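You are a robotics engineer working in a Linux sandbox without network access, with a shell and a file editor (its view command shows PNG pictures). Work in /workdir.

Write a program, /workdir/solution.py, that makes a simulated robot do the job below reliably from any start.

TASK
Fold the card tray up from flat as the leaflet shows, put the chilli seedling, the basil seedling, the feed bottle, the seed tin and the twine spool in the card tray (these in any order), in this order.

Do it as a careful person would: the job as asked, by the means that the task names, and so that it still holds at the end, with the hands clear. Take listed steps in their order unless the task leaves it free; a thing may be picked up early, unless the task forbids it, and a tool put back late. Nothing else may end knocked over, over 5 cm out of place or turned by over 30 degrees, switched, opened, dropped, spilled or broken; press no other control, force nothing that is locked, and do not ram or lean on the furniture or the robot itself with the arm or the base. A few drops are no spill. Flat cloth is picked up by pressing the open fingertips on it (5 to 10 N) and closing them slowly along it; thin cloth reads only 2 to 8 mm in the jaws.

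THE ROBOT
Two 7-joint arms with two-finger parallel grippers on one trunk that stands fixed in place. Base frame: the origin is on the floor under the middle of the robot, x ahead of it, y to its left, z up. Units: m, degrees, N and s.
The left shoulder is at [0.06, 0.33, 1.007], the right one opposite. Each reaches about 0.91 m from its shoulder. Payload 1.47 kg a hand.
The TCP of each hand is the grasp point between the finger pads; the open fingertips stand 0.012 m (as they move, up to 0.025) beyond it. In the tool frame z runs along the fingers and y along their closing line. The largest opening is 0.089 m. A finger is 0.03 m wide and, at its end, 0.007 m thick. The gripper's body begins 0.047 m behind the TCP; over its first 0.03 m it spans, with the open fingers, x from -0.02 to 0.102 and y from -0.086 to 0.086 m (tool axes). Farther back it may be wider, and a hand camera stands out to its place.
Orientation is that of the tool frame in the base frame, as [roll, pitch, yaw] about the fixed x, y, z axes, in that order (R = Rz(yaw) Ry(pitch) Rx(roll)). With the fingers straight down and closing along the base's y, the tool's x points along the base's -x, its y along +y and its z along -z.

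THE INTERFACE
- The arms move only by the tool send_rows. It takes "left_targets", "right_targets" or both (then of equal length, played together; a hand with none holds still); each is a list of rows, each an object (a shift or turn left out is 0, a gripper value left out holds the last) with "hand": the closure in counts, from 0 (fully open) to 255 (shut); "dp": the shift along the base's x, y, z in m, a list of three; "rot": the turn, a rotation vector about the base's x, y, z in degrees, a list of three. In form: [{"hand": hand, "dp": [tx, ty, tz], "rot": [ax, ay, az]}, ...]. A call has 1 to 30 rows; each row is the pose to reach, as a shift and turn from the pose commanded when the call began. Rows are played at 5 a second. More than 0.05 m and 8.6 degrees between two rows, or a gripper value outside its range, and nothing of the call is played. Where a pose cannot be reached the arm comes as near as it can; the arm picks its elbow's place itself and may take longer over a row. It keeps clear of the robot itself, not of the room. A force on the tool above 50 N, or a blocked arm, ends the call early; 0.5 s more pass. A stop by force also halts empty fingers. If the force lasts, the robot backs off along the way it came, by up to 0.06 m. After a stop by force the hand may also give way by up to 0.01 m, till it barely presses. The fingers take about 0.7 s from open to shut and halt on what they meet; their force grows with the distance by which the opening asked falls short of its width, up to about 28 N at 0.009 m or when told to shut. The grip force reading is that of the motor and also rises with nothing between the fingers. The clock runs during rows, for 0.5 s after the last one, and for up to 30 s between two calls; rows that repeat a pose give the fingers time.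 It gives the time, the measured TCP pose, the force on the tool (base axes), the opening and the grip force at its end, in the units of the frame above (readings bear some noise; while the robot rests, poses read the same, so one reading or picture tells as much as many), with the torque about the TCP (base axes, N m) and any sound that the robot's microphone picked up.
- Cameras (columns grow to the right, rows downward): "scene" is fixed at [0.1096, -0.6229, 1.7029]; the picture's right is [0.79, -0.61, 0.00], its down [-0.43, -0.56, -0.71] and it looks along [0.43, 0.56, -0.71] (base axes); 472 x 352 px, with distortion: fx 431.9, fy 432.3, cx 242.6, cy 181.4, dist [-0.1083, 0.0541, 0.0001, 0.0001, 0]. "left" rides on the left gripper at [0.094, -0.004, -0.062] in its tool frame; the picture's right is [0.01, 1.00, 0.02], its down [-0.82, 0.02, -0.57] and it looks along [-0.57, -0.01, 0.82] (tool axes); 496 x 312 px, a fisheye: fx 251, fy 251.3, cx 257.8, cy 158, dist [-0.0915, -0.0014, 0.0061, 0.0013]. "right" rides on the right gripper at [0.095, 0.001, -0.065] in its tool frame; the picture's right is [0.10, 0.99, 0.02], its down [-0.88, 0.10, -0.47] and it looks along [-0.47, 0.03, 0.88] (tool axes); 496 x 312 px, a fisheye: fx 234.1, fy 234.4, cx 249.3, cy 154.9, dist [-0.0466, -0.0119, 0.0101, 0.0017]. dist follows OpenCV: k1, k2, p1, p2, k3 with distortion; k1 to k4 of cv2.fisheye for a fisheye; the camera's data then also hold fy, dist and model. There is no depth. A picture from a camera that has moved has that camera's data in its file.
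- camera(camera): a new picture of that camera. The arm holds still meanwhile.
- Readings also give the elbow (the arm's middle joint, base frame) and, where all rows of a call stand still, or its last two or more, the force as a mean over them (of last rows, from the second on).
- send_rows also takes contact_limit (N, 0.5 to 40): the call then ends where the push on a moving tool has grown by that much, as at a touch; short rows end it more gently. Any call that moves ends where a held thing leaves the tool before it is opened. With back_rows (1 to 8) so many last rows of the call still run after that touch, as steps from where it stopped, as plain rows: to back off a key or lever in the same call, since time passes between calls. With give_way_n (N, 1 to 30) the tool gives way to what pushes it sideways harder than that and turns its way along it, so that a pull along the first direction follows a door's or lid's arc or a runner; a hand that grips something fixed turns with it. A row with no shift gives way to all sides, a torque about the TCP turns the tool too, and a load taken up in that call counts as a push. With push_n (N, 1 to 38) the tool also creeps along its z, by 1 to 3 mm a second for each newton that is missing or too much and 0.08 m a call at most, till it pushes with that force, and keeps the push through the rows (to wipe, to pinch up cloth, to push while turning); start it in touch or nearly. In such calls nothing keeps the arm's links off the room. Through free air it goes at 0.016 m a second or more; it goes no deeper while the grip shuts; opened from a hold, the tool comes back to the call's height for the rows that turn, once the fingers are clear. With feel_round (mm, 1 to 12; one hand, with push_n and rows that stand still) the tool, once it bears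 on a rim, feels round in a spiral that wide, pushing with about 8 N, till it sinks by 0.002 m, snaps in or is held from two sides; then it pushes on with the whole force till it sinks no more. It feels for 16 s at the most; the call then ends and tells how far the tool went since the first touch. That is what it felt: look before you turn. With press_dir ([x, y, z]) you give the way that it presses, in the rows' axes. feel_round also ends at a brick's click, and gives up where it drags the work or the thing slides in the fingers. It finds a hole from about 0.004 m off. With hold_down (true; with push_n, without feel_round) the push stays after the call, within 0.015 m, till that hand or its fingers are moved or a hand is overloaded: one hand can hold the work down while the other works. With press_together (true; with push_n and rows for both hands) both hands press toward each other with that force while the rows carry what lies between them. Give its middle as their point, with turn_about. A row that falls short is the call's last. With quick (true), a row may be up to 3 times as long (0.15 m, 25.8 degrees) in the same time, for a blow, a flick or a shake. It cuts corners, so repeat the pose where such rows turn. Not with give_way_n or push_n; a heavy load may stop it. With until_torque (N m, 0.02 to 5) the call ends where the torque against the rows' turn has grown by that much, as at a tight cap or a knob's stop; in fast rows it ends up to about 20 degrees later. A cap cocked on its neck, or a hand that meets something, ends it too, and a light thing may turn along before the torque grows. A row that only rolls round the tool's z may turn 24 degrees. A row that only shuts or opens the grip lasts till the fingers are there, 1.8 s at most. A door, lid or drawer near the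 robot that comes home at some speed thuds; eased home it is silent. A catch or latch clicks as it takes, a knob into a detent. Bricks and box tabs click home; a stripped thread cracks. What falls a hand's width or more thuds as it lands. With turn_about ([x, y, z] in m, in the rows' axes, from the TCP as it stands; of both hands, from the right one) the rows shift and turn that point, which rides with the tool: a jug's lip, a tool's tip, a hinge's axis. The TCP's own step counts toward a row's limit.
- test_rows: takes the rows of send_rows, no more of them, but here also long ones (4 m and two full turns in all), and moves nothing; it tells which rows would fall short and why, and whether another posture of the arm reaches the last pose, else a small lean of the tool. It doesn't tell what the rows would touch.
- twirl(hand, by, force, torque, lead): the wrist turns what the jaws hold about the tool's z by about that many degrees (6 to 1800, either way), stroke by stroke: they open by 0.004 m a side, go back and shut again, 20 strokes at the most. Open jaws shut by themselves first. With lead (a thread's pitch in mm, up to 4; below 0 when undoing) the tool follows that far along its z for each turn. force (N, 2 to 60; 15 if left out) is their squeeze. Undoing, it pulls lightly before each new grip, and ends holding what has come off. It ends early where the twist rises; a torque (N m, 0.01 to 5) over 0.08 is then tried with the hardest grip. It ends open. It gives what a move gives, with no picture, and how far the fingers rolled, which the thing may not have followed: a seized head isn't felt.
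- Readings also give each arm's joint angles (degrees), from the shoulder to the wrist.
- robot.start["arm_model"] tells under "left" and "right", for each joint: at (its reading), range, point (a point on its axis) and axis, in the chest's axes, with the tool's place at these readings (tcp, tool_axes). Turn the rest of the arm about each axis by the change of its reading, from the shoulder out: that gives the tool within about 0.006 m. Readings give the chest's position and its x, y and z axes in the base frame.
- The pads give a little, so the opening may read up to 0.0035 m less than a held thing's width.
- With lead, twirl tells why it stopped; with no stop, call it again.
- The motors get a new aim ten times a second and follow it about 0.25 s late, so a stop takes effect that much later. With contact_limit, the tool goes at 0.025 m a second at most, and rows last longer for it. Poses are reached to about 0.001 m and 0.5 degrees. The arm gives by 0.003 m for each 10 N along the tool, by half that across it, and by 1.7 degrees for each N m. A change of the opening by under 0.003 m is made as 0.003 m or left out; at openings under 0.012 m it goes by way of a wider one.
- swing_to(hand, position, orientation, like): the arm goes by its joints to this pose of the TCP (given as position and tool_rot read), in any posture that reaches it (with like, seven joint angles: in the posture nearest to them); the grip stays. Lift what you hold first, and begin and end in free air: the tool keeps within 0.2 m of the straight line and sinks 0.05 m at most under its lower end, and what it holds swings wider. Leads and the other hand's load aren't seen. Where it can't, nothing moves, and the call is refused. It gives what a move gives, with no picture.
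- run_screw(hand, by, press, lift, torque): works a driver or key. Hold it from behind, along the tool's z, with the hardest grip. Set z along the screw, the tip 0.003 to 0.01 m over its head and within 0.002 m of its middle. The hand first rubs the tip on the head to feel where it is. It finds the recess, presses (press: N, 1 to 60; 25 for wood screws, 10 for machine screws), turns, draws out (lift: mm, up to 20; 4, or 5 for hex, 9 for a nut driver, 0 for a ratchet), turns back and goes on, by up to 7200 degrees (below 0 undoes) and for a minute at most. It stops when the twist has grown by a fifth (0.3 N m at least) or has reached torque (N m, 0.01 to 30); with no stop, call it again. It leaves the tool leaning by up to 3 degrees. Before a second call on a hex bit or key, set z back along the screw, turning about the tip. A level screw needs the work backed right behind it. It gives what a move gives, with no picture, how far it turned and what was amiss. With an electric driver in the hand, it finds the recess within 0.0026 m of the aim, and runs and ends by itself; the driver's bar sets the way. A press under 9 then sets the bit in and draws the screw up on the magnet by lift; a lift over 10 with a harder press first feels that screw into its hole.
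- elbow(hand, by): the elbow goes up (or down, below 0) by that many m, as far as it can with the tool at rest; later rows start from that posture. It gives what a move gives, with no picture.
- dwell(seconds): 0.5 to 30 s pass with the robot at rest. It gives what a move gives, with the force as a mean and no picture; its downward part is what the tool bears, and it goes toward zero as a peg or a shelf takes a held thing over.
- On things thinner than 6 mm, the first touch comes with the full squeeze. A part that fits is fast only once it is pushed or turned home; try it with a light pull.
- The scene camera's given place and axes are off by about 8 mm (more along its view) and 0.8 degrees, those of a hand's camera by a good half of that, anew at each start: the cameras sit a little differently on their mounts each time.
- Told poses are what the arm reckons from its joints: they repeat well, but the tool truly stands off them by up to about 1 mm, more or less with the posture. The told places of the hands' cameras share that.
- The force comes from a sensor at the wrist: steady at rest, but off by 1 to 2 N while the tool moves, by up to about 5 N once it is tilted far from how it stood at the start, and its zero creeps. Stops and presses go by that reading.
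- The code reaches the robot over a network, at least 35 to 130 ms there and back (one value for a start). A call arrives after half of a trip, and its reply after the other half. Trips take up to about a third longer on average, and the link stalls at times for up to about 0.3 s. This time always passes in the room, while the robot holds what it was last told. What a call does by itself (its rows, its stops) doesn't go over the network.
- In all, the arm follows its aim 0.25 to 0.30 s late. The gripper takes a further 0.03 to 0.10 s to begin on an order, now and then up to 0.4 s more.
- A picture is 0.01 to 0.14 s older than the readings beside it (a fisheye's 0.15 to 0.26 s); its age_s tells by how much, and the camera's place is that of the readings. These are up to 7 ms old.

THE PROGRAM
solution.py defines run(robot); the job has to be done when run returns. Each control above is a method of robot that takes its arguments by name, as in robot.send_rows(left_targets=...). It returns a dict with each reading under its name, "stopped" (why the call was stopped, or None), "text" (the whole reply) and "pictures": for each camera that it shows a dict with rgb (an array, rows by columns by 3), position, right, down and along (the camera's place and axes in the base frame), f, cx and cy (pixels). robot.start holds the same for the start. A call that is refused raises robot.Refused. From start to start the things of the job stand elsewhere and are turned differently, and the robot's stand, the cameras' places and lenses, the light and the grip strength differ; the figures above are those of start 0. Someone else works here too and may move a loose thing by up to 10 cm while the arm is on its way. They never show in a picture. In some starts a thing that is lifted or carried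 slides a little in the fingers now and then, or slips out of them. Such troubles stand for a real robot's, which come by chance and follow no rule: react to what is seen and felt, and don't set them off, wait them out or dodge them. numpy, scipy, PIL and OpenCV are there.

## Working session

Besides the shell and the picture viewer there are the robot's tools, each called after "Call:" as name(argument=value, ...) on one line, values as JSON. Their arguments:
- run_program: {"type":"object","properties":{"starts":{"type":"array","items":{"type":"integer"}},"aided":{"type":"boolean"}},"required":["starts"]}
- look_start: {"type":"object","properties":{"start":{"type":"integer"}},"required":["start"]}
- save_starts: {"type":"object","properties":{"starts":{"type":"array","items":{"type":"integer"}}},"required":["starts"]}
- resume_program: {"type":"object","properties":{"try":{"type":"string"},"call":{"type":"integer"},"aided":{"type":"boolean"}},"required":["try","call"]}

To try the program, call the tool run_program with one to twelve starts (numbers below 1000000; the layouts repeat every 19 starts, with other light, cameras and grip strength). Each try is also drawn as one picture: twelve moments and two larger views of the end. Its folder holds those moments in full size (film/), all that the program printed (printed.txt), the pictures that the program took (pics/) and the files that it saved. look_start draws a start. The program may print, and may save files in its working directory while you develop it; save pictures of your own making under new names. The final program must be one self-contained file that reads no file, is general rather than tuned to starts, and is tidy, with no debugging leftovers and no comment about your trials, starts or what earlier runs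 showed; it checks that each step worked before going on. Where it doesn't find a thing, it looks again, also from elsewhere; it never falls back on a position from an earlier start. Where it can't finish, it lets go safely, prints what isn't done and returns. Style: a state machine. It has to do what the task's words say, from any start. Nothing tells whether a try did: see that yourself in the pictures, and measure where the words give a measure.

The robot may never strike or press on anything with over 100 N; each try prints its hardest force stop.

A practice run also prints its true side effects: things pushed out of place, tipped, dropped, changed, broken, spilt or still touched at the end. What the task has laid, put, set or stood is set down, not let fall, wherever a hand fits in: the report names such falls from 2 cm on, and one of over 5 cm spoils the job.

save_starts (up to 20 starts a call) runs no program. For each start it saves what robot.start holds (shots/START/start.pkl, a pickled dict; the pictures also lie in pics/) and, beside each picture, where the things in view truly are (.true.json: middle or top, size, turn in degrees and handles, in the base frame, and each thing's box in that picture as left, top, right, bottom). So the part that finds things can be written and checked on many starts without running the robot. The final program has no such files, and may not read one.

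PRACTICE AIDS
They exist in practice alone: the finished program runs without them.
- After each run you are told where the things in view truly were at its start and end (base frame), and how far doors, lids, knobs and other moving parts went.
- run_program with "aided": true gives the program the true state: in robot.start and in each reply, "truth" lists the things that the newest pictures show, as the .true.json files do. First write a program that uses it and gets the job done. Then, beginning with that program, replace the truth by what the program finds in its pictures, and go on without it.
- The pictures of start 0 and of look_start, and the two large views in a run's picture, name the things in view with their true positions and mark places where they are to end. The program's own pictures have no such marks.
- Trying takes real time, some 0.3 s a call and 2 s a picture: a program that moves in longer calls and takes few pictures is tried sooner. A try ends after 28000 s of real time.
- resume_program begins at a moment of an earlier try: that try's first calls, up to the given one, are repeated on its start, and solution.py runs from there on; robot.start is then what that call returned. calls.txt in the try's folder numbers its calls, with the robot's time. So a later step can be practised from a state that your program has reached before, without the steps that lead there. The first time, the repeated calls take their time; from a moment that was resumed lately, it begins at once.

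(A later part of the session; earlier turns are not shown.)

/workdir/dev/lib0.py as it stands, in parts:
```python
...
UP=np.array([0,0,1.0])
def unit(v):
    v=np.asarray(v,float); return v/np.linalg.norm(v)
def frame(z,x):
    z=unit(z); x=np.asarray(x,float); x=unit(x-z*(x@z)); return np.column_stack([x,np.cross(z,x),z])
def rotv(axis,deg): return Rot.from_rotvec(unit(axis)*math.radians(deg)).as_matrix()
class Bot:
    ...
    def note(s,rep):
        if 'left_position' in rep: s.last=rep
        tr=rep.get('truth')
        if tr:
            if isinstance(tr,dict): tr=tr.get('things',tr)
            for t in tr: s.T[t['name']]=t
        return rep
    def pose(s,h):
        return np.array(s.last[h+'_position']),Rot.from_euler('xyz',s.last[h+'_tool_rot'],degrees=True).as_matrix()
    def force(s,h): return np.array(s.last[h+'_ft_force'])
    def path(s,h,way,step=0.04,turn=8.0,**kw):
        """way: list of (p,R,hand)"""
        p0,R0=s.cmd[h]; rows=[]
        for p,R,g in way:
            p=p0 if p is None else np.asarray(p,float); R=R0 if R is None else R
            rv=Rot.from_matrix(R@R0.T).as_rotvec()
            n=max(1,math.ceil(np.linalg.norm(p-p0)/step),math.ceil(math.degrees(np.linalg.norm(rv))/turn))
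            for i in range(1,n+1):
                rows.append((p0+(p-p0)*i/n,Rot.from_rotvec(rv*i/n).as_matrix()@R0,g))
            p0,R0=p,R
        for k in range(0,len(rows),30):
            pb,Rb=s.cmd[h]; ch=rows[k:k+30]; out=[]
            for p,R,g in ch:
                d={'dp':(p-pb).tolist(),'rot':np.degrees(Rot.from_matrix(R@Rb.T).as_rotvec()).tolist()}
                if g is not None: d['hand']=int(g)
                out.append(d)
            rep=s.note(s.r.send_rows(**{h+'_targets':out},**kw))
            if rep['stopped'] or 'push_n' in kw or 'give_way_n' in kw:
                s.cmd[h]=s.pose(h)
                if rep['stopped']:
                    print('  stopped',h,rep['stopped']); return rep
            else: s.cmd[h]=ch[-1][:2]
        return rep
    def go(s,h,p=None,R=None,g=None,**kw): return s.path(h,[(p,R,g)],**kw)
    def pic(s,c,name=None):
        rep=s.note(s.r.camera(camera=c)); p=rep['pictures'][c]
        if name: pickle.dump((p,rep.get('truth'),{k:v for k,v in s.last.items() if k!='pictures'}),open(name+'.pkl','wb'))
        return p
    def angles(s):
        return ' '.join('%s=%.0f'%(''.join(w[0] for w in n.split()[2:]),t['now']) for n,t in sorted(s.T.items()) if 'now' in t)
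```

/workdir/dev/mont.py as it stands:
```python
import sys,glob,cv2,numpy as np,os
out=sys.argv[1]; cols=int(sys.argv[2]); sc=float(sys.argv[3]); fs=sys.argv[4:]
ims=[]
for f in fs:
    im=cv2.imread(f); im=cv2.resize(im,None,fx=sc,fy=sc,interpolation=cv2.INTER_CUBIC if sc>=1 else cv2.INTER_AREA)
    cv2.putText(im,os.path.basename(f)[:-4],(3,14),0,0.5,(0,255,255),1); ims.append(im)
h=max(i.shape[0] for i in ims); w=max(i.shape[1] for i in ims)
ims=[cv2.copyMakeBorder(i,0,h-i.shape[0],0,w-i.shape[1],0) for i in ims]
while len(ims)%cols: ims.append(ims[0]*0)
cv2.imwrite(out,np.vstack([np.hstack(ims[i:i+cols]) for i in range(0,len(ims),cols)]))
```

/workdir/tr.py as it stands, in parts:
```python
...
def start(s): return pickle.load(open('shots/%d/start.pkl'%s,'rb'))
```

View /workdir/v/m.png

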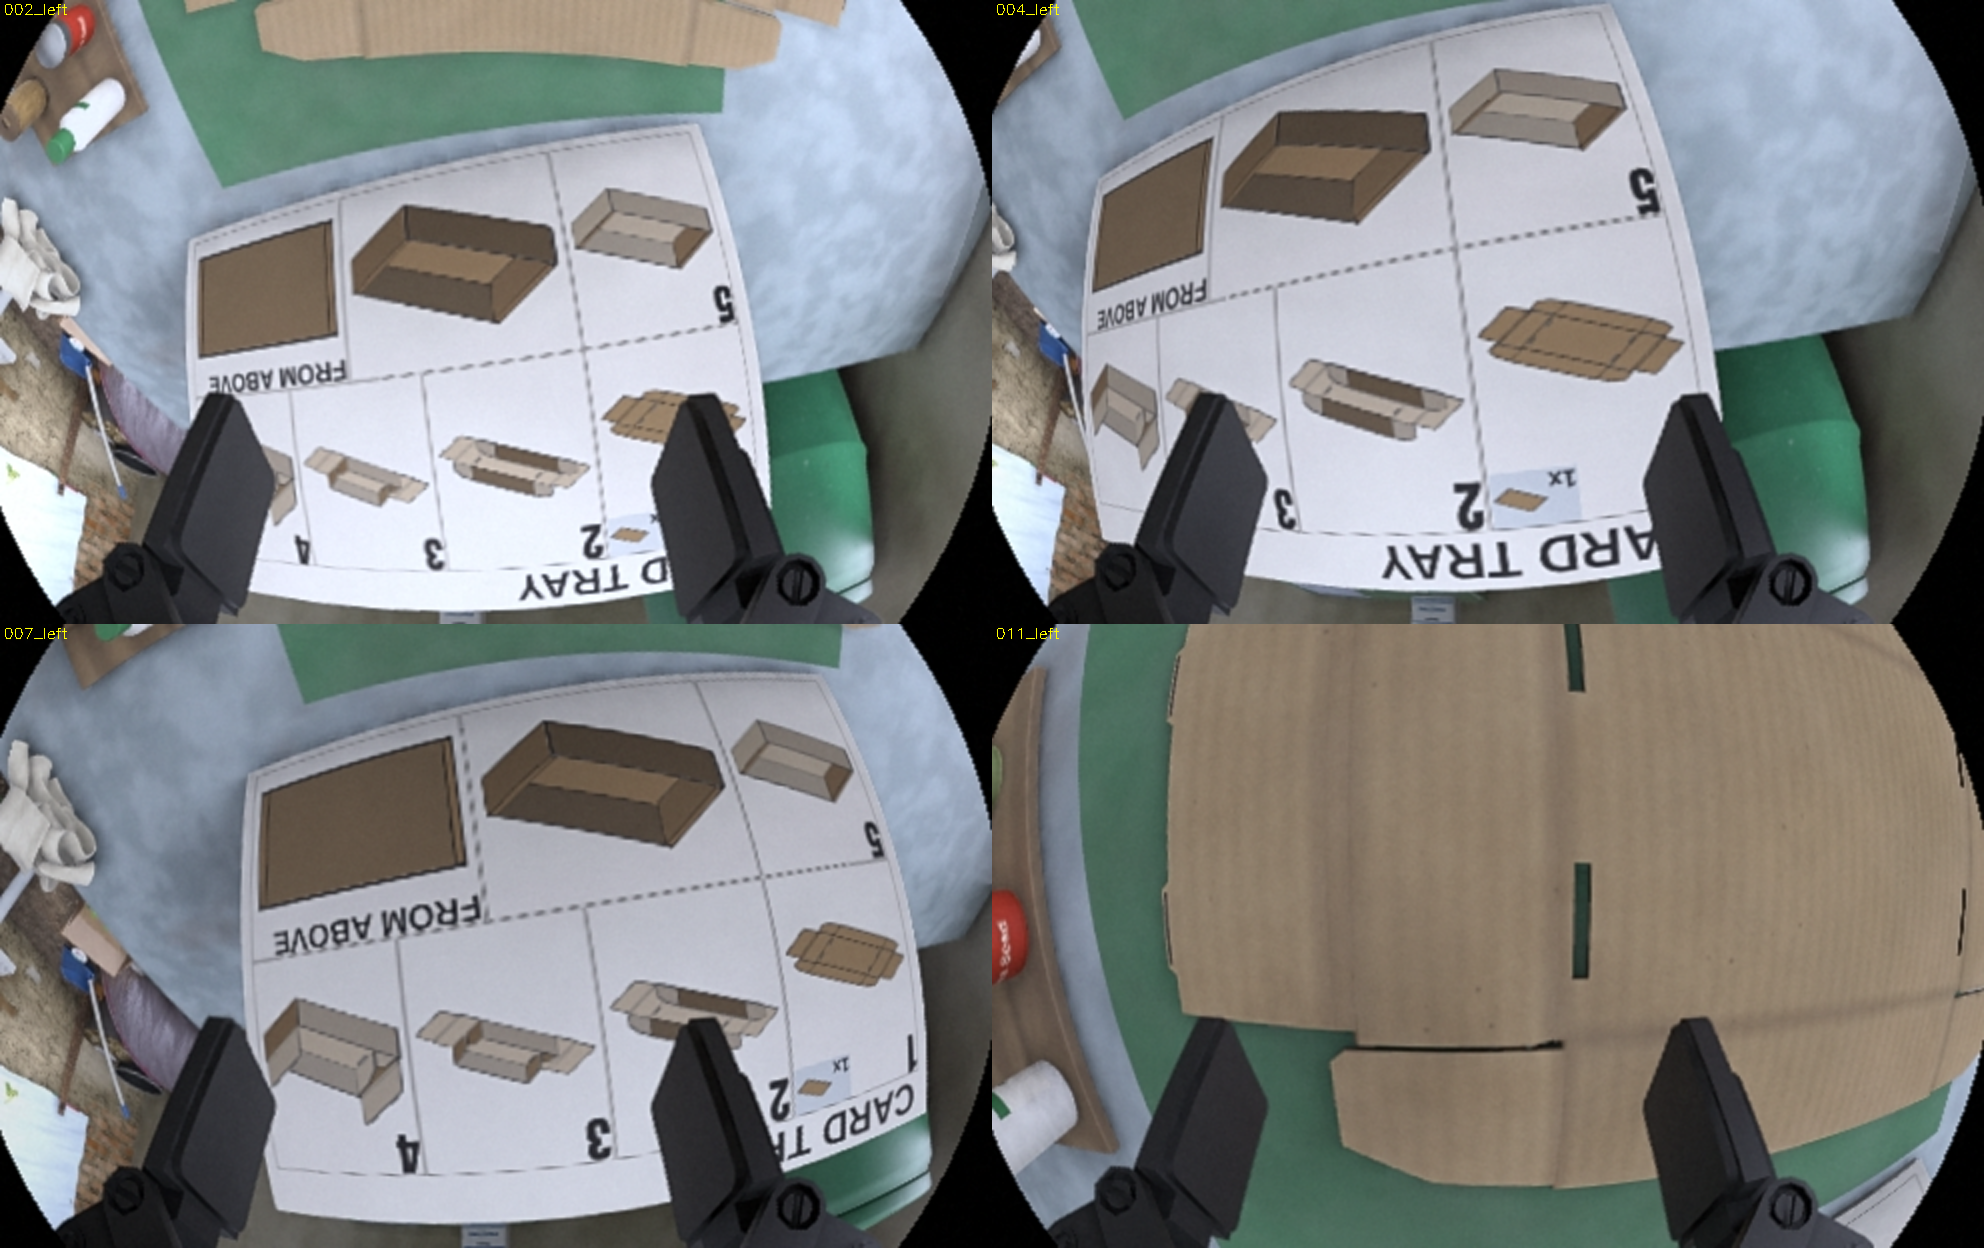

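```bash
cd /workdir; cat >> dev/lib0.py <<'E'
class Kin:
    def __init__(s,start,h):
        m=start['arm_model'][h]; o=np.array(start['chest position'])
        s.at=np.radians(m['at']); s.rng=np.radians(m['range']); s.pt=np.array(m['point'])+o
        s.ax=np.array([unit(a) for a in m['axis']]); s.tcp=np.array(m['tcp'])+o; s.R=np.array(m['tool_axes']).T
        s.K=[np.array([[0,-a[2],a[1]],[a[2],0,-a[0]],[-a[1],a[0],0]]) for a in s.ax]
        s.sg=np.sign(s.ax[0][2])
    def fk(s,q):
        R=np.eye(3); t=np.zeros(3); P=[];A=[]
        for i in range(7):
            P.append(R@s.pt[i]+t); A.append(R@s.ax[i]); d=q[i]-s.at[i]
            Ri=np.eye(3)+math.sin(d)*s.K[i]+(1-math.cos(d))*s.K[i]@s.K[i]
            t=t+R@(s.pt[i]-Ri@s.pt[i]); R=R@Ri
        return R@s.tcp+t,R@s.R,np.array(P),np.array(A)
    def solve(s,p,R,q,pull=0.3,it=60):
        q=q.copy(); w=np.array([0,0,1,0,0.3,0,0])
        for k in range(it):
            pp,RR,P,A=s.fk(q)
            e=np.r_[p-pp,0.3*Rot.from_matrix(R@RR.T).as_rotvec()]
            J=np.vstack([np.cross(A,pp-P).T,0.3*A.T])
            Ji=J.T@np.linalg.inv(J@J.T+4e-4*np.eye(6))
            dq=Ji@e
            if k<it-15: dq+=(np.eye(7)-Ji@J)@(-pull*w*q)
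            q+=dq/max(1,np.abs(dq).max()/0.4)
            q[6]=(q[6]+np.pi)%(2*np.pi)-np.pi
            q[:6]=np.clip(q[:6],s.rng[:6,0]+.03,s.rng[:6,1]-.03)
        return q,np.linalg.norm(e)
    def ik(s,p,R):
        w=p-0.25*R[:,2]-s.pt[0]
        return s.solve(p,R,np.array([s.sg*math.atan2(w[1],w[0]),0.3,0,1.5,0,1.2,0]))
def swing(b,h,p,R):
    if not hasattr(b,'kin'):
        b.kin={k:Kin(ARM,k) for k in ('left','right')}
    q,e=b.kin[h].ik(np.array(p,float),R)
    rep=b.note(b.r.swing_to(hand=h,position=list(map(float,p)),orientation=Rot.from_matrix(R).as_euler('xyz',degrees=True).tolist(),like=np.degrees(q).tolist()))
    b.cmd[h]=b.pose(h)
    print('swing',h,np.degrees(q).round(),round(e,4),rep[h+'_joint angles'],rep['stopped'])
    return rep
def st(b,h,tag=''):
    l=b.last; t=b.T.get('card tray',{})
    print(tag,h[0],l[h+'_position'],'F',l[h+'_ft_force'],'w',l[h+'_width'],l[h+'_finger_force'],'|',b.angles(),t.get('centre'),t.get('yaw'),t.get('tilt'),[x for x in l['text'].split('\n') if 'sound' in x.lower() or 'click' in x.lower()] or '')
E
cat > dev/e2.py <<'E'
def run(robot):
    global ARM; ARM=robot.start
    b=Bot(robot)
    c=np.array(b.T['card tray']['centre']); L,W,_=b.T['card tray']['size']; z0=0.7337
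    X=np.array([1.,0,0]);Y=np.array([0,1.,0])
    RL=frame(-UP,Y)
    swing(b,'left',c+[-0.085,0.05,0.15],RL)
    # look at the left fingers with right cam
    RR=frame([0,0.6,-0.8],-Y)
    swing(b,'right',c+[-0.085,-0.10,0.12],RR)
    b.pic('right')
    b.go('left',g=255); b.pic('right')
    b.go('left',R=rotv(UP,-90)@RL); b.pic('right')
    b.go('left',R=RL,g=0)
    b.go('right',c+[0,-0.08,0.12],g=255)
    b.go('right',c+[0,-0.08,0.04])
    rep=b.go('right',c+[0,-0.08,0.0],contact_limit=3,step=0.003); print(rep['text'])
    rep=b.path('right',[(None,None,None)]*8,push_n=12,hold_down=True); print(rep['text'])
    RT=rotv(Y,4)@RL
    edge=c[0]-W/2-0.057
    tip=lambda R:R@np.array([0,-0.0445*np.sign(R[0,1]),0.012])
    p=np.array([edge-0.008,c[1]+0.05,z0+0.015])
    b.go('left',p-tip(RT)+[0,0,0.05],RT)
    b.go('left',p-tip(RT),RT); st(b,'left')
    rep=b.go('left',p-tip(RT)-[0,0,0.03],contact_limit=2,step=0.002); st(b,'left','touch'); print(b.pose('left')[0]+tip(b.pose('left')[1]))
    b.go('left',b.cmd['left'][0]+[0,0,0.001]); st(b,'left','up')
    rep=b.go('left',b.cmd['left'][0]+[0.014,0,0.0],contact_limit=3,step=0.001); st(b,'left','edge'); print(b.pose('left')[0]+tip(b.pose('left')[1]),edge)
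    b.pic('left'); b.pic('right'); b.pic('scene')
    p0=b.cmd['left'][0]
    for a in (0,3,6,10,15,20,30,40,50,60,70,80,90):
        r=0.057-0.0005-0.00003*a
        b.go('left',p0+[0.057-r*math.cos(math.radians(a)),0,r*math.sin(math.radians(a))],step=0.003); st(b,'left',a)
        if a in (20,60): b.pic('left')
    b.pic('scene')
E
cat dev/lib0.py dev/e2.py > solution.py
```

```text
(no output)
```

Call:
run_program(starts=[8], aided=true)

```text
start 8: the program ran to its end; ended at 50 s after 36 calls; force stops 0; side effects: order tray is still touched; picture: runs/003_start8/film.png
truly, at the start (base frame, m): card tray middle [0.506, 0.206, 0.735], turned -90.0 degrees; chilli seedling middle [0.479, -0.139, 0.779], turned 141.0 degrees; card tray inside top [0.51, 0.206, 0.737], turned -90.0 degrees; basil seedling middle [0.512, -0.209, 0.779], turned 135.0 degrees; feed bottle middle [0.617, -0.101, 0.781], turned -22.0 degrees; seed tin middle [0.547, -0.115, 0.762], turned 144.0 degrees; twine spool middle [0.586, -0.198, 0.765], turned -144.0 degrees; card tray front wall middle [0.405, 0.205, 0.735], turned to 0.0 degrees (shut 90.0, open 0.0); parts board middle [0.548, -0.161, 0.738], turned -81.0 degrees; card tray left front ear middle [0.405, 0.34, 0.735], turned to 0.0 degrees (shut 90.0, open 0.0); card tray right front ear middle [0.407, 0.071, 0.735], turned to 0.0 degrees (shut 90.0, open 0.0); card tray right inner wall middle [0.507, 0.011, 0.735], turned to 0.0 degrees (shut 90.0, open 0.0); card tray left outer wall middle [0.505, 0.34, 0.735], turned to 0.0 degrees (shut 90.0, open 0.0); card tray right outer wall middle [0.507, 0.073, 0.735], turned to 0.0 degrees (shut 90.0, open 0.0); card tray right wall top middle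 [0.507, 0.041, 0.735], turned to 0.0 degrees (shut 90.0, open 0.0); card tray left wall top middle [0.505, 0.371, 0.735], turned to 0.0 degrees (shut 90.0, open 0.0)
truly, at the end (base frame, m): card tray middle [0.508, 0.212, 0.735], turned -90.0 degrees; chilli seedling middle [0.479, -0.139, 0.779], turned 141.0 degrees; card tray inside top [0.513, 0.212, 0.737], turned -90.0 degrees; basil seedling middle [0.512, -0.209, 0.779], turned 135.0 degrees; feed bottle middle [0.617, -0.101, 0.781], turned -22.0 degrees; seed tin middle [0.547, -0.115, 0.762], turned 144.0 degrees; twine spool middle [0.586, -0.198, 0.765], turned -144.0 degrees; card tray right outer wall middle [0.509, 0.079, 0.735], turned to 0.0 degrees (shut 90.0, open 0.0); card tray right wall top middle [0.51, 0.048, 0.735], turned to -0.0 degrees (shut 90.0, open 0.0); card tray front wall middle [0.408, 0.212, 0.735], turned to 0.0 degrees (shut 90.0, open 0.0); card tray right front ear middle [0.41, 0.077, 0.735], turned to 0.0 degrees (shut 90.0, open 0.0); card tray right back ear middle [0.609, 0.079, 0.735], turned to 0.0 degrees (shut 90.0, open 0.0); card tray left outer wall middle [0.508, 0.346, 0.735], turned to -0.0 degrees (shut 90.0, open 0.0); card tray right inner wall middle [0.51, 0.017, 0.735], turned to -0.0 degrees (shut 90.0, open 0.0); card tray back wall middle [0.609, 0.213, 0.735], turned to 0.0 degrees (shut 90.0, open 0.0); card tray left front ear middle [0.408, 0.346, 0.735], turned to 0.0 degrees (shut 90.0, open 0.0)
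truly, parts that move: card tray front wall turns from 90 (shut) to 0 (open) degrees: 0 at the start, 0 to 0 on the way, 0 at the end; card tray left front ear turns from 90 (shut) to 0 (open) degrees: 0 at the start, 0 to 0 on the way, 0 at the end; card tray right front ear turns from 90 (shut) to 0 (open) degrees: 0 at the start, 0 to 0 on the way, 0 at the end; card tray right inner wall turns from 90 (shut) to 0 (open) degrees: 0 at the start, 0 to 0 on the way, -0 at the end; card tray left outer wall turns from 90 (shut) to 0 (open) degrees: 0 at the start, 0 to 0 on the way, -0 at the end; card tray right outer wall turns from 90 (shut) to 0 (open) degrees: 0 at the start, 0 to 0 on the way, 0 at the end; card tray right wall top turns from 90 (shut) to 0 (open) degrees: 0 at the start, 0 to 0 on the way, -0 at the end; card tray left wall top turns from 90 (shut) to 0 (open) degrees: 0 at the start, 0 to 0 on the way, -0 at the end
1 | bw=0 fw=0 lbe=0 lfe=0 liw=0 low=0 lwt=0 rbe=0 rfe=0 riw=-0 row=0 rwt=-0 [0.508, 0.212, 0.735] -90.0 0 
edge l [0.4271, 0.2567, 0.7531] F [0.1, 0.0, -0.1] w 0.0888 0.0 | bw=0 fw=0 lbe=0 lfe=0 liw=0 low=0 lwt=0 rbe=0 rfe=0 riw=-0 row=0 rwt=-0 [0.508, 0.212, 0.735] -90.0 0 
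[0.38188699 0.25658986 0.74415452] 0.3765
0 l [0.428, 0.2564, 0.7534] F [0.0, 0.1, 0.0] w 0.0888 0.1 | bw=0 fw=0 lbe=0 lfe=0 liw=0 low=0 lwt=-0 rbe=0 rfe=0 riw=-0 row=0 rwt=-0 [0.508, 0.212, 0.735] -90.0 0 
3 l [0.4279, 0.2564, 0.7567] F [0.2, 0.0, -0.2] w 0.0888 0.0 | bw=0 fw=0 lbe=0 lfe=0 liw=0 low=0 lwt=-0 rbe=0 rfe=0 riw=-0 row=0 rwt=-0 [0.508, 0.212, 0.735] -90.0 0 
6 l [0.4281, 0.2562, 0.759] F [-0.1, 0.2, 0.0] w 0.0888 0.0 | bw=0 fw=0 lbe=0 lfe=0 liw=0 low=0 lwt=-0 rbe=0 rfe=0 riw=-0 row=0 rwt=-0 [0.508, 0.212, 0.735] -90.0 0 
10 l [0.4291, 0.256, 0.764] F [-0.2, 0.0, -0.3] w 0.0888 0.1 | bw=0 fw=0 lbe=0 lfe=0 liw=0 low=0 lwt=-0 rbe=0 rfe=0 riw=-0 row=0 rwt=-0 [0.508, 0.212, 0.735] -90.0 0 
15 l [0.43, 0.2565, 0.7682] F [0.1, 0.3, -0.2] w 0.0888 0.0 | bw=0 fw=0 lbe=0 lfe=0 liw=0 low=0 lwt=-0 rbe=0 rfe=0 riw=-0 row=0 rwt=-0 [0.508, 0.212, 0.735] -90.0 0 
20 l [0.4312, 0.2563, 0.7728] F [-0.2, -0.1, 0.1] w 0.0888 0.0 | bw=0 fw=0 lbe=0 lfe=0 liw=0 low=0 lwt=-0 rbe=0 rfe=0 riw=-0 row=0 rwt=-0 [0.508, 0.212, 0.735] -90.0 0 
30 l [0.4364, 0.2565, 0.7813] F [0.1, 0.3, -0.3] w 0.0888 0.0 | bw=0 fw=0 lbe=0 lfe=0 liw=0 low=0 lwt=-0 rbe=0 rfe=0 riw=-0 row=0 rwt=-0 [0.508, 0.212, 0.735] -90.0 0 
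40 l [0.4413, 0.2565, 0.7893] F [-0.2, 0.2, -0.2] w 0.0888 0.0 | bw=0 fw=0 lbe=0 lfe=0 liw=0 low=0 lwt=-0 rbe=0 rfe=0 riw=-0 row=0 rwt=-0 [0.508, 0.212, 0.735] -90.0 0 
50 l [0.4486, 0.2562, 0.7951] F [-0.3, 0.4, -0.2] w 0.0888 0.1 | bw=0 fw=0 lbe=0 lfe=0 liw=0 low=0 lwt=-0 rbe=0 rfe=0 riw=-0 row=0 rwt=-0 [0.508, 0.212, 0.735] -90.0 0 
60 l [0.4566, 0.2563, 0.8007] F [-0.2, 0.1, 0.0] w 0.0888 0.0 | bw=0 fw=0 lbe=0 lfe=0 liw=0 low=0 lwt=-0 rbe=0 rfe=0 riw=-0 row=0 rwt=-0 [0.508, 0.212, 0.735] -90.0 0 
70 l [0.4657, 0.2559, 0.8044] F [-0.1, -0.2, -0.3] w 0.0888 0.1 | bw=0 fw=0 lbe=0 lfe=0 liw=0 low=0 lwt=-0 rbe=0 rfe=0 riw=-0 row=0 rwt=-0 [0.508, 0.212, 0.735] -90.0 0 
80 l [0.475, 0.2569, 0.8066] F [0.1, 0.2, 0.0] w 0.0888 0.0 | bw=0 fw=0 lbe=0 lfe=0 liw=0 low=-0 lwt=-0 rbe=0 rfe=0 riw=-0 row=0 rwt=-0 [0.508, 0.212, 0.735] -90.0 0 
90 l [0.4842, 0.2563, 0.8075] F [-0.1, -0.2, -0.2] w 0.0888 0.0 | bw=0 fw=0 lbe=0 lfe=0 liw=0 low=-0 lwt=-0 rbe=0 rfe=0 riw=-0 row=0 rwt=-0 [0.508, 0.212, 0.735] -90.0 0
```

```bash
cd /workdir; grep -v -e chest -e elbow -e width runs/003_start8/printed.txt | cut -c1-200 | head -50; python3 dev/mont.py v/m.png 3 1.3 $(ls runs/003_start8/pics/*.png | tail -9 | head -6)
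```

```text
swing left [ 12. -13.  -0. 145.  -0.  48. 102.] 0.0 [13.7, -12.7, -2.0, 144.9, -0.8, 47.8, 102.2] None
swing right [ 40.  17.   6. 123.  64.  26.  80.] 0.0 [42.0, 16.7, 4.6, 123.4, 65.1, 26.0, 79.6] None
  stopped right stopped in row 6 (right hand): the force on the tool changed by as much as was asked; the commanded pose now lies on the row's line, as far along as the tool got
clock: 23.0
left_position: [0.4206, 0.2564, 0.8851]
left_tool_rot: [179.9, 0.2, 90.1]
left_ft_force: [-0.2, -0.2, -0.3]
left_ft_torque: [0.04, -0.03, 0.0]
left_finger_force: 0.0
left_joint angles: [11.1, -12.9, 0.4, 145.1, 0.3, 47.6, 101.3]
right_position: [0.5067, 0.1263, 0.7649]
right_tool_rot: [180.0, 37.0, -90.1]
right_ft_force: [0.5, -0.2, 0.9]
right_ft_torque: [-0.02, 0.01, 0.02]
right_finger_force: 20.6
right_joint angles: [35.0, 39.5, 7.4, 103.4, 63.7, 25.7, 73.7]
right joints allow a turn about the tool's z of: [100.0, -330.0]
stopped in row 6 (right hand): the force on the tool changed by as much as was asked; the commanded pose now lies on the row's line, as far along as the tool got
clock: 25.3
left_position: [0.4205, 0.2563, 0.8852]
left_tool_rot: [179.9, 0.2, 90.1]
left_ft_force: [-0.2, -0.1, -0.1]
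left_mean force: [-0.01, -0.04, -0.08]
left_ft_torque: [0.01, -0.02, 0.0]
left_finger_force: 0.0
left_joint angles: [11.1, -12.9, 0.4, 145.1, 0.3, 47.6, 101.3]
right_position: [0.5087, 0.1314, 0.7645]
right_tool_rot: [-179.5, 37.2, -89.9]
right_ft_force: [-0.6, -3.3, 9.9]
right_mean force: [-1.19, -3.62, 9.12]
right_still pressing with: 12
right_ft_torque: [-0.03, 0.05, 0.03]
right_finger_force: 21.2
right_joint angles: [35.2, 40.2, 7.6, 102.5, 63.8, 25.2, 73.7]
right joints allow a turn about the tool's z of: [100.0, -330.0]
 l [0.4137, 0.2563, 0.7575] F [0.0, -0.6, 0.0] w 0.0888 0.0 | bw=0 fw=0 lbe=0 lfe=0 liw=0 low=0 lwt=0 rbe=0 rfe=0 riw=-0 row=0 rwt=-0 [0.508, 0.212, 0.735] -90.0 0 
  stopped left stopped in row 5 (left hand): the force on the tool changed by as much as was asked; the commanded pose now lies on the row's line, as far along as the tool got
touch l [0.4129, 0.2561, 0.7523] F [-0.1, 0.4, 0.7] w 0.0888 0.2 | bw=0 fw=0 lbe=0 lfe=0 liw=0 low=0 lwt=0 rbe=0 rfe=0 riw=-0 row=0 rwt=-0 [0.508, 0.212, 0.735] -90.0 0 
[0.36770267 0.25598961 0.74327563]
up l [0.413, 0.256, 0.754] F [0.3, 0.2, 0.0] w 0.0888 0.1 | bw=0 fw=0 lbe=0 lfe=0 liw=0 low=0 lwt=0 rbe=0 rfe=0 riw=-0 row=0 rwt=-0 [0.508, 0.212, 0.735] -90.0 0 
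edge l [0.4271, 0.2567, 0.7531] F [0.1, 0.0, -0.1] w 0.0888 0.0 | bw=0 fw=0 lbe=0 lfe=0 liw=0 low=0 lwt=0 rbe=0 rfe=0 riw=-0 row=0 rwt=-0 [0.508, 0.212, 0.735] -90.0 0 
[0.38188699 0.25658986 0.74415452] 0.3765
0 l [0.428, 0.2564, 0.7534] F [0.0, 0.1, 0.0] w 0.0888 0.1 | bw=0 fw=0 lbe=0 lfe=0 liw=0 low=0 lwt=-0 rbe=0 rfe=0 riw=-0 row=0 rwt=-0 [0.508, 0.212, 0.735] -90.0 0 
3 l [0.4279, 0.2564, 0.7567] F [0.2, 0.0, -0.2] w 0.0888 0.0 | bw=0 fw=0 lbe=0 lfe=0 liw=0 low=0 lwt=-0 rbe=0 rfe=0 riw=-0 row=0 rwt=-0 [0.508, 0.212, 0.735] -90.0 0 
6 l [0.4281, 0.2562, 0.759] F [-0.1, 0.2, 0.0] w 0.0888 0.0 | bw=0 fw=0 lbe=0 lfe=0 liw=0 low=0 lwt=-0 rbe=0 rfe=0 riw=-0 row=0 rwt=-0 [0.508, 0.212, 0.735] -90.0 0 
10 l [0.4291, 0.256, 0.764] F [-0.2, 0.0, -0.3] w 0.0888 0.1 | bw=0 fw=0 lbe=0 lfe=0 liw=0 low=0 lwt=-0 rbe=0 rfe=0 riw=-0 row=0 rwt=-0 [0.508, 0.212, 0.735] -90.0 0 
15 l [0.43, 0.2565, 0.7682] F [0.1, 0.3, -0.2] w 0.0888 0.0 | bw=0 fw=0 lbe=0 lfe=0 liw=0 low=0 lwt=-0 rbe=0 rfe=0 riw=-0 row=0 rwt=-0 [0.508, 0.212, 0.735] -90.0 0 
20 l [0.4312, 0.2563, 0.7728] F [-0.2, -0.1, 0.1] w 0.0888 0.0 | bw=0 fw=0 lbe=0 lfe=0 liw=0 low=0 lwt=-0 rbe=0 rfe=0 riw=-0 row=0 rwt=-0 [0.508, 0.212, 0.735] -90.0 0 
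30 l [0.4364, 0.2565, 0.7813] F [0.1, 0.3, -0.3] w 0.0888 0.0 | bw=0 fw=0 lbe=0 lfe=0 liw=0 low=0 lwt=-0 rbe=0 rfe=0 riw=-0 row=0 rwt=-0 [0.508, 0.212, 0.735] -90.0 0 
40 l [0.4413, 0.2565, 0.7893] F [-0.2, 0.2, -0.2] w 0.0888 0.0 | bw=0 fw=0 lbe=0 lfe=0 liw=0 low=0 lwt=-0 rbe=0 rfe=0 riw=-0 row=0 rwt=-0 [0.508, 0.212, 0.735] -90.0 0 
```

View /workdir/v/m.png

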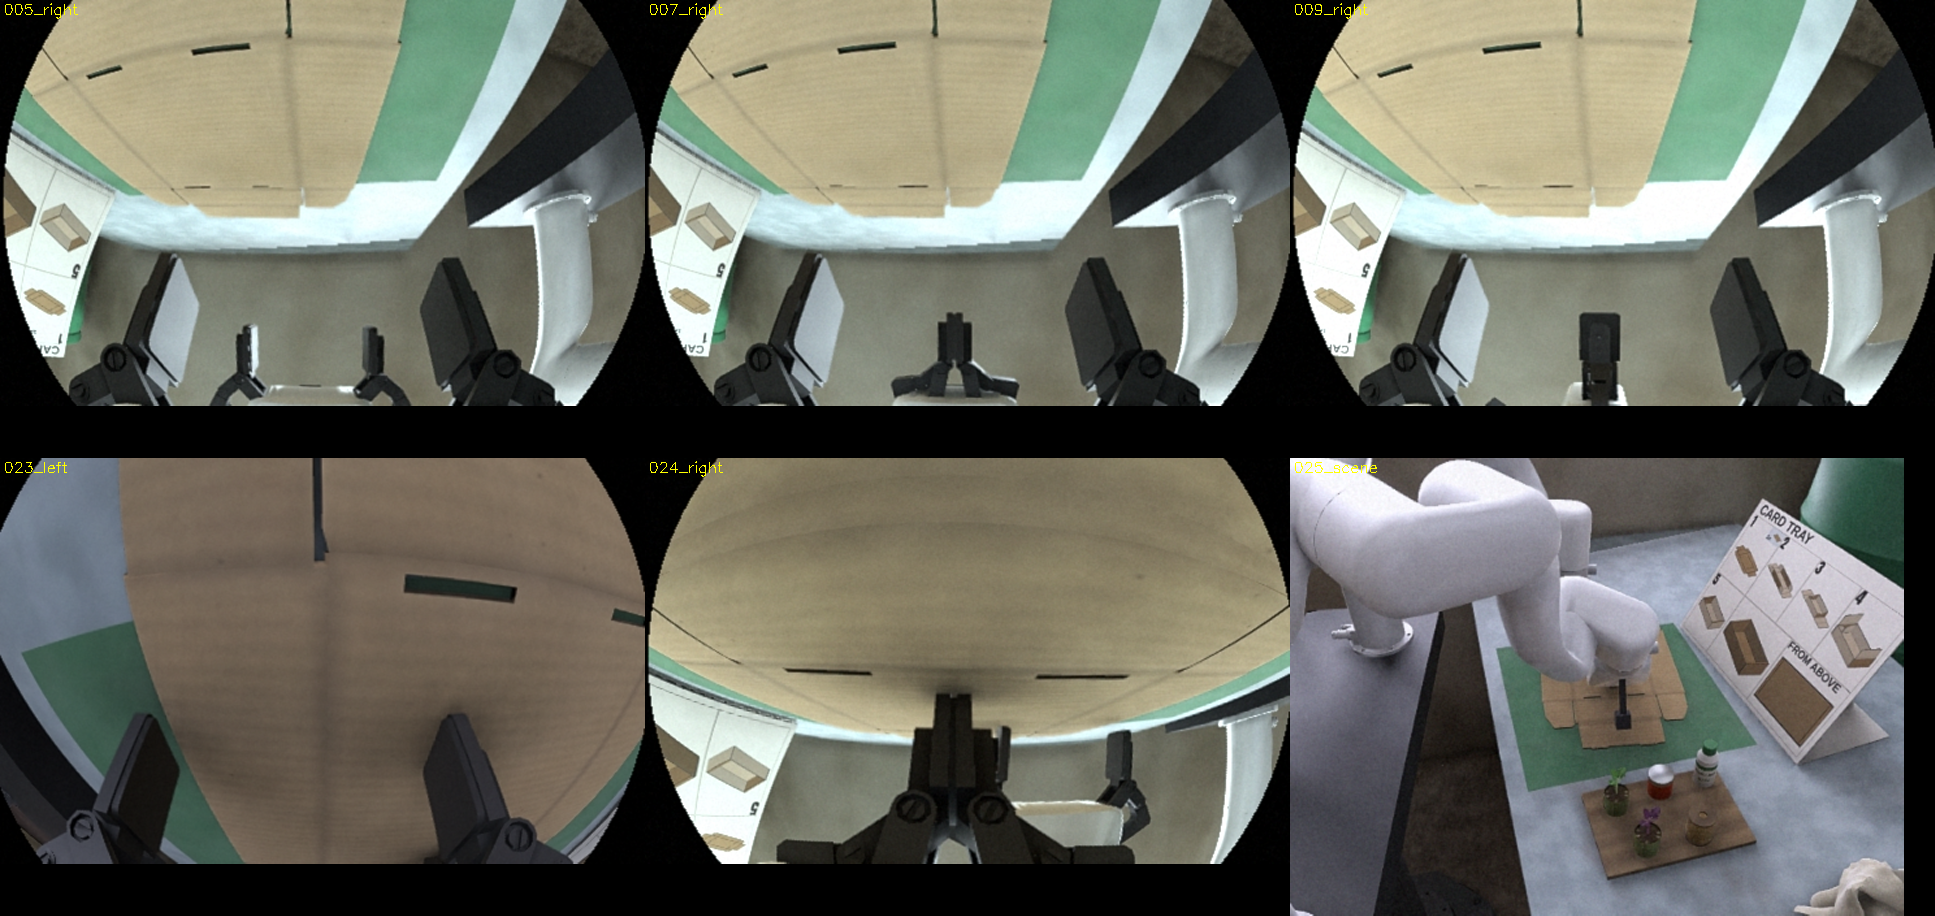

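```bash
cd /workdir; sed -n 8,20p runs/003_start8/calls.txt | tr '\n' ';'; python3 - <<'E' >> dev/lib0.py
import pickle
d=pickle.load(open('shots/0/start.pkl','rb'))
print('ARM=',repr({'arm_model':d['arm_model'],'chest position':d['chest position']}))
print('''
_log=open('log.txt','w')
def print(*a):
    _log.write(' '.join(str(x) for x in a)+'\\n'); _log.flush()
np.set_printoptions(precision=4,suppress=True)
X=np.array([1.,0,0]);Y=np.array([0,1.,0])
sind=lambda a:math.sin(math.radians(a)); cosd=lambda a:math.cos(math.radians(a))
''')
E
sed -i "s/print('  stopped',h,rep\['stopped'\])/print('  stopped',h,rep['stopped'][:75])/; s/for n,t in sorted(s.T.items()) if 'now' in t)/for n,t in sorted(s.T.items()) if abs(t.get('now',0))>0.6)/" dev/lib0.py
cat > dev/e2.py <<'E'
def run(robot):
    b=Bot(robot)
    c=np.array(b.T['card tray']['centre']); L,W,_=b.T['card tray']['size']; z0=0.7337
    RL=frame(-UP,Y)
    RT=rotv(Y,-4)@RL
    edge=c[0]-W/2-0.057
    tip=lambda R:R@np.array([0,-0.0445*np.sign(R[0,1]),0.012])
    p=np.array([edge-0.008,c[1]+0.05,z0+0.015])
    b.go('left',p-tip(RT)+[0,0,0.05],RT)
    b.go('left',p-tip(RT),RT); st(b,'left')
    rep=b.go('left',p-tip(RT)-[0,0,0.03],contact_limit=2,step=0.002); st(b,'left','touch'); print(b.pose('left')[0]+tip(b.pose('left')[1]))
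    b.go('left',b.cmd['left'][0]+[0,0,0.0005]); st(b,'left','up')
    rep=b.go('left',b.cmd['left'][0]+[0.014,0,0.0],contact_limit=3,step=0.001); st(b,'left','edge'); print(b.pose('left')[0]+tip(b.pose('left')[1]),edge)
    b.pic('left')
    p0=b.cmd['left'][0]
    for a in (0,3,6,10,15,20,30,40,50,60,70,80,90):
        r=0.057-0.001-0.00003*a
        b.go('left',p0+[0.057-r*math.cos(math.radians(a)),0,r*math.sin(math.radians(a))],step=0.003); st(b,'left',a)
        if a in (20,60): b.pic('left')
    b.pic('left')
    for i in range(10):
        b.go('left',b.cmd['left'][0]-0.004*X,step=0.003); st(b,'left',a)
    b.note(robot.dwell(seconds=20)); st(b,'left','dwell')
    b.pic('scene')
E
cat dev/lib0.py dev/e2.py > solution.py
```

```text
8 18.8 s send_rows;9 20.0 s send_rows;10 21.2 s send_rows;11 23.0 s send_rows;12 25.3 s send_rows;13 26.3 s send_rows;14 27.4 s send_rows;15 28.9 s send_rows;16 29.8 s send_rows;17 33.4 s send_rows;18 33.5 s camera;19 33.7 s camera;20 33.8 s camera;
```

Call:
resume_program(try="003_start8", call=12, aided=true)

```text
start 8: the program ran to its end; ended at 82 s after 34 calls; force stops 0; side effects: order tray is still touched; picture: runs/004_start8/film.png
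truly, at the start (base frame, m): card tray middle [0.506, 0.206, 0.735], turned -90.0 degrees; chilli seedling middle [0.479, -0.139, 0.779], turned 141.0 degrees; card tray inside top [0.51, 0.206, 0.737], turned -90.0 degrees; basil seedling middle [0.512, -0.209, 0.779], turned 135.0 degrees; feed bottle middle [0.617, -0.101, 0.781], turned -22.0 degrees; seed tin middle [0.547, -0.115, 0.762], turned 144.0 degrees; twine spool middle [0.586, -0.198, 0.765], turned -144.0 degrees; card tray front wall middle [0.405, 0.205, 0.735], turned to 0.0 degrees (shut 90.0, open 0.0); parts board middle [0.548, -0.161, 0.738], turned -81.0 degrees; card tray left front ear middle [0.405, 0.34, 0.735], turned to 0.0 degrees (shut 90.0, open 0.0); card tray right front ear middle [0.407, 0.071, 0.735], turned to 0.0 degrees (shut 90.0, open 0.0); card tray right inner wall middle [0.507, 0.011, 0.735], turned to 0.0 degrees (shut 90.0, open 0.0); card tray left outer wall middle [0.505, 0.34, 0.735], turned to 0.0 degrees (shut 90.0, open 0.0); card tray right outer wall middle [0.507, 0.073, 0.735], turned to 0.0 degrees (shut 90.0, open 0.0); card tray right wall top middle [0.507, 0.041, 0.735], turned to 0.0 degrees (shut 90.0, open 0.0); card tray left wall top middle [0.505, 0.371, 0.735], turned to 0.0 degrees (shut 90.0, open 0.0)
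truly, at the end (base frame, m): card tray middle [0.509, 0.213, 0.735], turned -90.0 degrees; chilli seedling middle [0.479, -0.139, 0.779], turned 141.0 degrees; card tray inside top [0.513, 0.213, 0.737], turned -90.0 degrees; basil seedling middle [0.512, -0.209, 0.779], turned 135.0 degrees; feed bottle middle [0.617, -0.101, 0.781], turned -22.0 degrees; seed tin middle [0.547, -0.115, 0.762], turned 144.0 degrees; twine spool middle [0.586, -0.198, 0.765], turned -144.0 degrees; card tray right outer wall middle [0.51, 0.08, 0.735], turned to 0.0 degrees (shut 90.0, open 0.0); card tray right wall top middle [0.51, 0.048, 0.735], turned to -0.0 degrees (shut 90.0, open 0.0); card tray front wall middle [0.408, 0.213, 0.735], turned to -0.0 degrees (shut 90.0, open 0.0); card tray left front ear middle [0.409, 0.347, 0.735], turned to 0.0 degrees (shut 90.0, open 0.0); card tray right front ear middle [0.41, 0.078, 0.735], turned to 0.0 degrees (shut 90.0, open 0.0); card tray right back ear middle [0.609, 0.079, 0.735], turned to 0.0 degrees (shut 90.0, open 0.0); card tray right inner wall middle [0.51, 0.018, 0.735], turned to -0.0 degrees (shut 90.0, open 0.0); card tray left outer wall middle [0.508, 0.347, 0.735], turned to -0.0 degrees (shut 90.0, open 0.0); card tray back wall middle [0.61, 0.214, 0.735], turned to 0.0 degrees (shut 90.0, open 0.0)
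truly, parts that move: card tray front wall turns from 90 (shut) to 0 (open) degrees: 0 at the start, 0 to 0 on the way, -0 at the end; card tray left front ear turns from 90 (shut) to 0 (open) degrees: 0 at the start, 0 to 0 on the way, 0 at the end; card tray right front ear turns from 90 (shut) to 0 (open) degrees: 0 at the start, 0 to 0 on the way, 0 at the end; card tray right inner wall turns from 90 (shut) to 0 (open) degrees: 0 at the start, 0 to 0 on the way, -0 at the end; card tray left outer wall turns from 90 (shut) to 0 (open) degrees: 0 at the start, 0 to 0 on the way, -0 at the end; card tray right outer wall turns from 90 (shut) to 0 (open) degrees: 0 at the start, 0 to 0 on the way, 0 at the end; card tray right wall top turns from 90 (shut) to 0 (open) degrees: 0 at the start, 0 to 0 on the way, -0 at the end; card tray left wall top turns from 90 (shut) to 0 (open) degrees: 0 at the start, 0 to 0 on the way, 0 at the end
```

```bash
cd /workdir; cat > dev/L <<'E'
#!/bin/bash
ls -d /workdir/runs/* | tail -1
E
chmod +x dev/L; cat $(dev/L)/log.txt
```

```text
 l [0.4144, 0.2619, 0.7631] F [0.1, -0.2, -0.1] w 0.0888 0.1 |  [0.508, 0.212, 0.735] -90.0 0 
  stopped left stopped in row 10 (left hand): the force on the tool changed by as much as 
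touch l [0.4138, 0.2615, 0.7498] F [0.3, -0.3, 0.4] w 0.0888 0.1 |  [0.509, 0.213, 0.735] -90.0 0 
[0.3702 0.2614 0.7347]
up l [0.4137, 0.2615, 0.7499] F [0.3, -0.2, 0.0] w 0.0888 0.0 |  [0.509, 0.213, 0.735] -90.0 0 
  stopped left stopped in row 14 (left hand): the force on the tool changed by as much as 
edge l [0.4247, 0.2615, 0.7517] F [0.2, 0.4, 2.6] w 0.0891 0.2 |  [0.509, 0.213, 0.735] -90.0 0 
[0.3811 0.2614 0.7367] 0.3785
0 l [0.4253, 0.2615, 0.7519] F [-0.6, -1.6, 3.7] w 0.0891 0.4 |  [0.509, 0.213, 0.735] -90.0 0 
3 l [0.426, 0.2623, 0.7526] F [0.0, -0.1, -0.3] w 0.0888 0.1 |  [0.509, 0.213, 0.735] -90.0 0 
6 l [0.4255, 0.2621, 0.7561] F [0.0, -0.2, -0.1] w 0.0888 0.1 |  [0.509, 0.213, 0.735] -90.0 0 
10 l [0.4271, 0.2616, 0.7597] F [0.1, -0.1, -0.2] w 0.0888 0.1 |  [0.509, 0.213, 0.735] -90.0 0 
15 l [0.4281, 0.2612, 0.7645] F [0.0, -0.1, -0.1] w 0.0888 0.0 |  [0.509, 0.213, 0.735] -90.0 0 
20 l [0.4301, 0.2618, 0.7695] F [0.0, 0.3, -0.5] w 0.0888 0.0 |  [0.509, 0.213, 0.735] -90.0 0 
30 l [0.4339, 0.262, 0.7776] F [0.1, 0.1, -0.1] w 0.0888 0.0 |  [0.509, 0.213, 0.735] -90.0 0 
40 l [0.4396, 0.2623, 0.7853] F [-0.1, -0.1, -0.1] w 0.0888 0.0 |  [0.509, 0.213, 0.735] -90.0 0 
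50 l [0.4469, 0.2624, 0.7921] F [0.2, 0.2, -0.2] w 0.0888 0.1 |  [0.509, 0.213, 0.735] -90.0 0 
60 l [0.4545, 0.2621, 0.7971] F [-0.1, 0.1, -0.3] w 0.0888 0.1 |  [0.509, 0.213, 0.735] -90.0 0 
70 l [0.4633, 0.2616, 0.8011] F [0.0, 0.0, -0.3] w 0.0888 0.1 |  [0.509, 0.213, 0.735] -90.0 0 
80 l [0.472, 0.2618, 0.8025] F [0.2, -0.2, -0.1] w 0.0888 0.1 |  [0.509, 0.213, 0.735] -90.0 0 
90 l [0.4817, 0.2618, 0.8035] F [0.1, 0.1, 0.2] w 0.0888 0.2 |  [0.509, 0.213, 0.735] -90.0 0 
90 l [0.4776, 0.2619, 0.8035] F [0.1, -0.1, -0.1] w 0.0888 0.1 |  [0.509, 0.213, 0.735] -90.0 0 
90 l [0.4736, 0.262, 0.8039] F [0.2, 0.0, -0.4] w 0.0888 0.1 |  [0.509, 0.213, 0.735] -90.0 0 
90 l [0.4697, 0.2621, 0.8034] F [0.1, -0.1, -0.2] w 0.0888 0.0 |  [0.509, 0.213, 0.735] -90.0 0 
90 l [0.4655, 0.2614, 0.8036] F [0.2, 0.2, -0.2] w 0.0888 0.0 |  [0.509, 0.213, 0.735] -90.0 0 
90 l [0.4615, 0.2618, 0.8035] F [0.4, 0.1, -0.1] w 0.0888 0.0 |  [0.509, 0.213, 0.735] -90.0 0 
90 l [0.458, 0.2619, 0.8032] F [0.1, -0.1, 0.3] w 0.0888 0.1 |  [0.509, 0.213, 0.735] -90.0 0 
90 l [0.4535, 0.2621, 0.8032] F [0.3, -0.1, 0.1] w 0.0888 0.0 |  [0.509, 0.213, 0.735] -90.0 0 
90 l [0.4496, 0.2614, 0.8036] F [0.1, -0.1, -0.1] w 0.0888 0.1 |  [0.509, 0.213, 0.735] -90.0 0 
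90 l [0.4457, 0.2616, 0.8039] F [0.1, -0.1, 0.1] w 0.0888 0.0 |  [0.509, 0.213, 0.735] -90.0 0 
90 l [0.4412, 0.262, 0.8035] F [0.2, -0.2, 0.1] w 0.0888 0.0 |  [0.509, 0.213, 0.735] -90.0 0 
dwell l [0.4415, 0.262, 0.8036] F [0.1, 0.0, -0.2] w 0.0888 0.1 |  [0.509, 0.213, 0.735] -90.0 0 
```

```bash
cd /workdir; cat > dev/e2.py <<'E'
def run(robot):
    b=Bot(robot)
    z0=0.7337
    RL=frame(-UP,Y)
    def trial(name,R,g,t,sink=0.0007):
        print('==',name)
        c=np.array(b.T['card tray']['centre']); L,W,_=b.T['card tray']['size']
        edge=c[0]-W/2-0.057
        tip=lambda R:R@np.array(t)
        p=np.array([edge-0.008,c[1]+0.06,z0+0.012])
        b.go('left',p-tip(R)+[0,0,0.05],R,g=g)
        b.go('left',p-tip(R),R)
        rep=b.go('left',p-tip(R)-[0,0,0.03],contact_limit=2,step=0.002); st(b,'left','touch'); print(b.pose('left')[0]+tip(b.pose('left')[1]),edge)
        b.go('left',b.cmd['left'][0]+[0.004,0,-sink]); st(b,'left','dn')
        for i in range(10):
            b.path('left',[(b.cmd['left'][0]+[0.001,0,0.0],None,None)]); st(b,'left',(b.pose('left')[0]+tip(b.pose('left')[1])-[edge,0,z0]).round(4))
            if b.force('left')[0]<-7: break
        p0=b.cmd['left'][0]
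        for a in (2,4,6,10,15):
            r=0.057-0.00003*a
            b.go('left',p0+[0.057-r*math.cos(math.radians(a)),0,r*math.sin(math.radians(a))],step=0.003); st(b,'left',a)
        b.go('left',b.cmd['left'][0]-0.02*X); st(b,'left','back')
        b.go('left',b.cmd['left'][0]+0.05*UP)
    trial('pad',rotv(Y,-2.5)@RL,0,[0,-0.0445,0.012])
    trial('outer',RL,255,[0,0.007,0.025])
    trial('narrow',frame(-UP,X),255,[0.015,0,0.025])
E
cat dev/lib0.py dev/e2.py > solution.py
```

```text
(no output)
```

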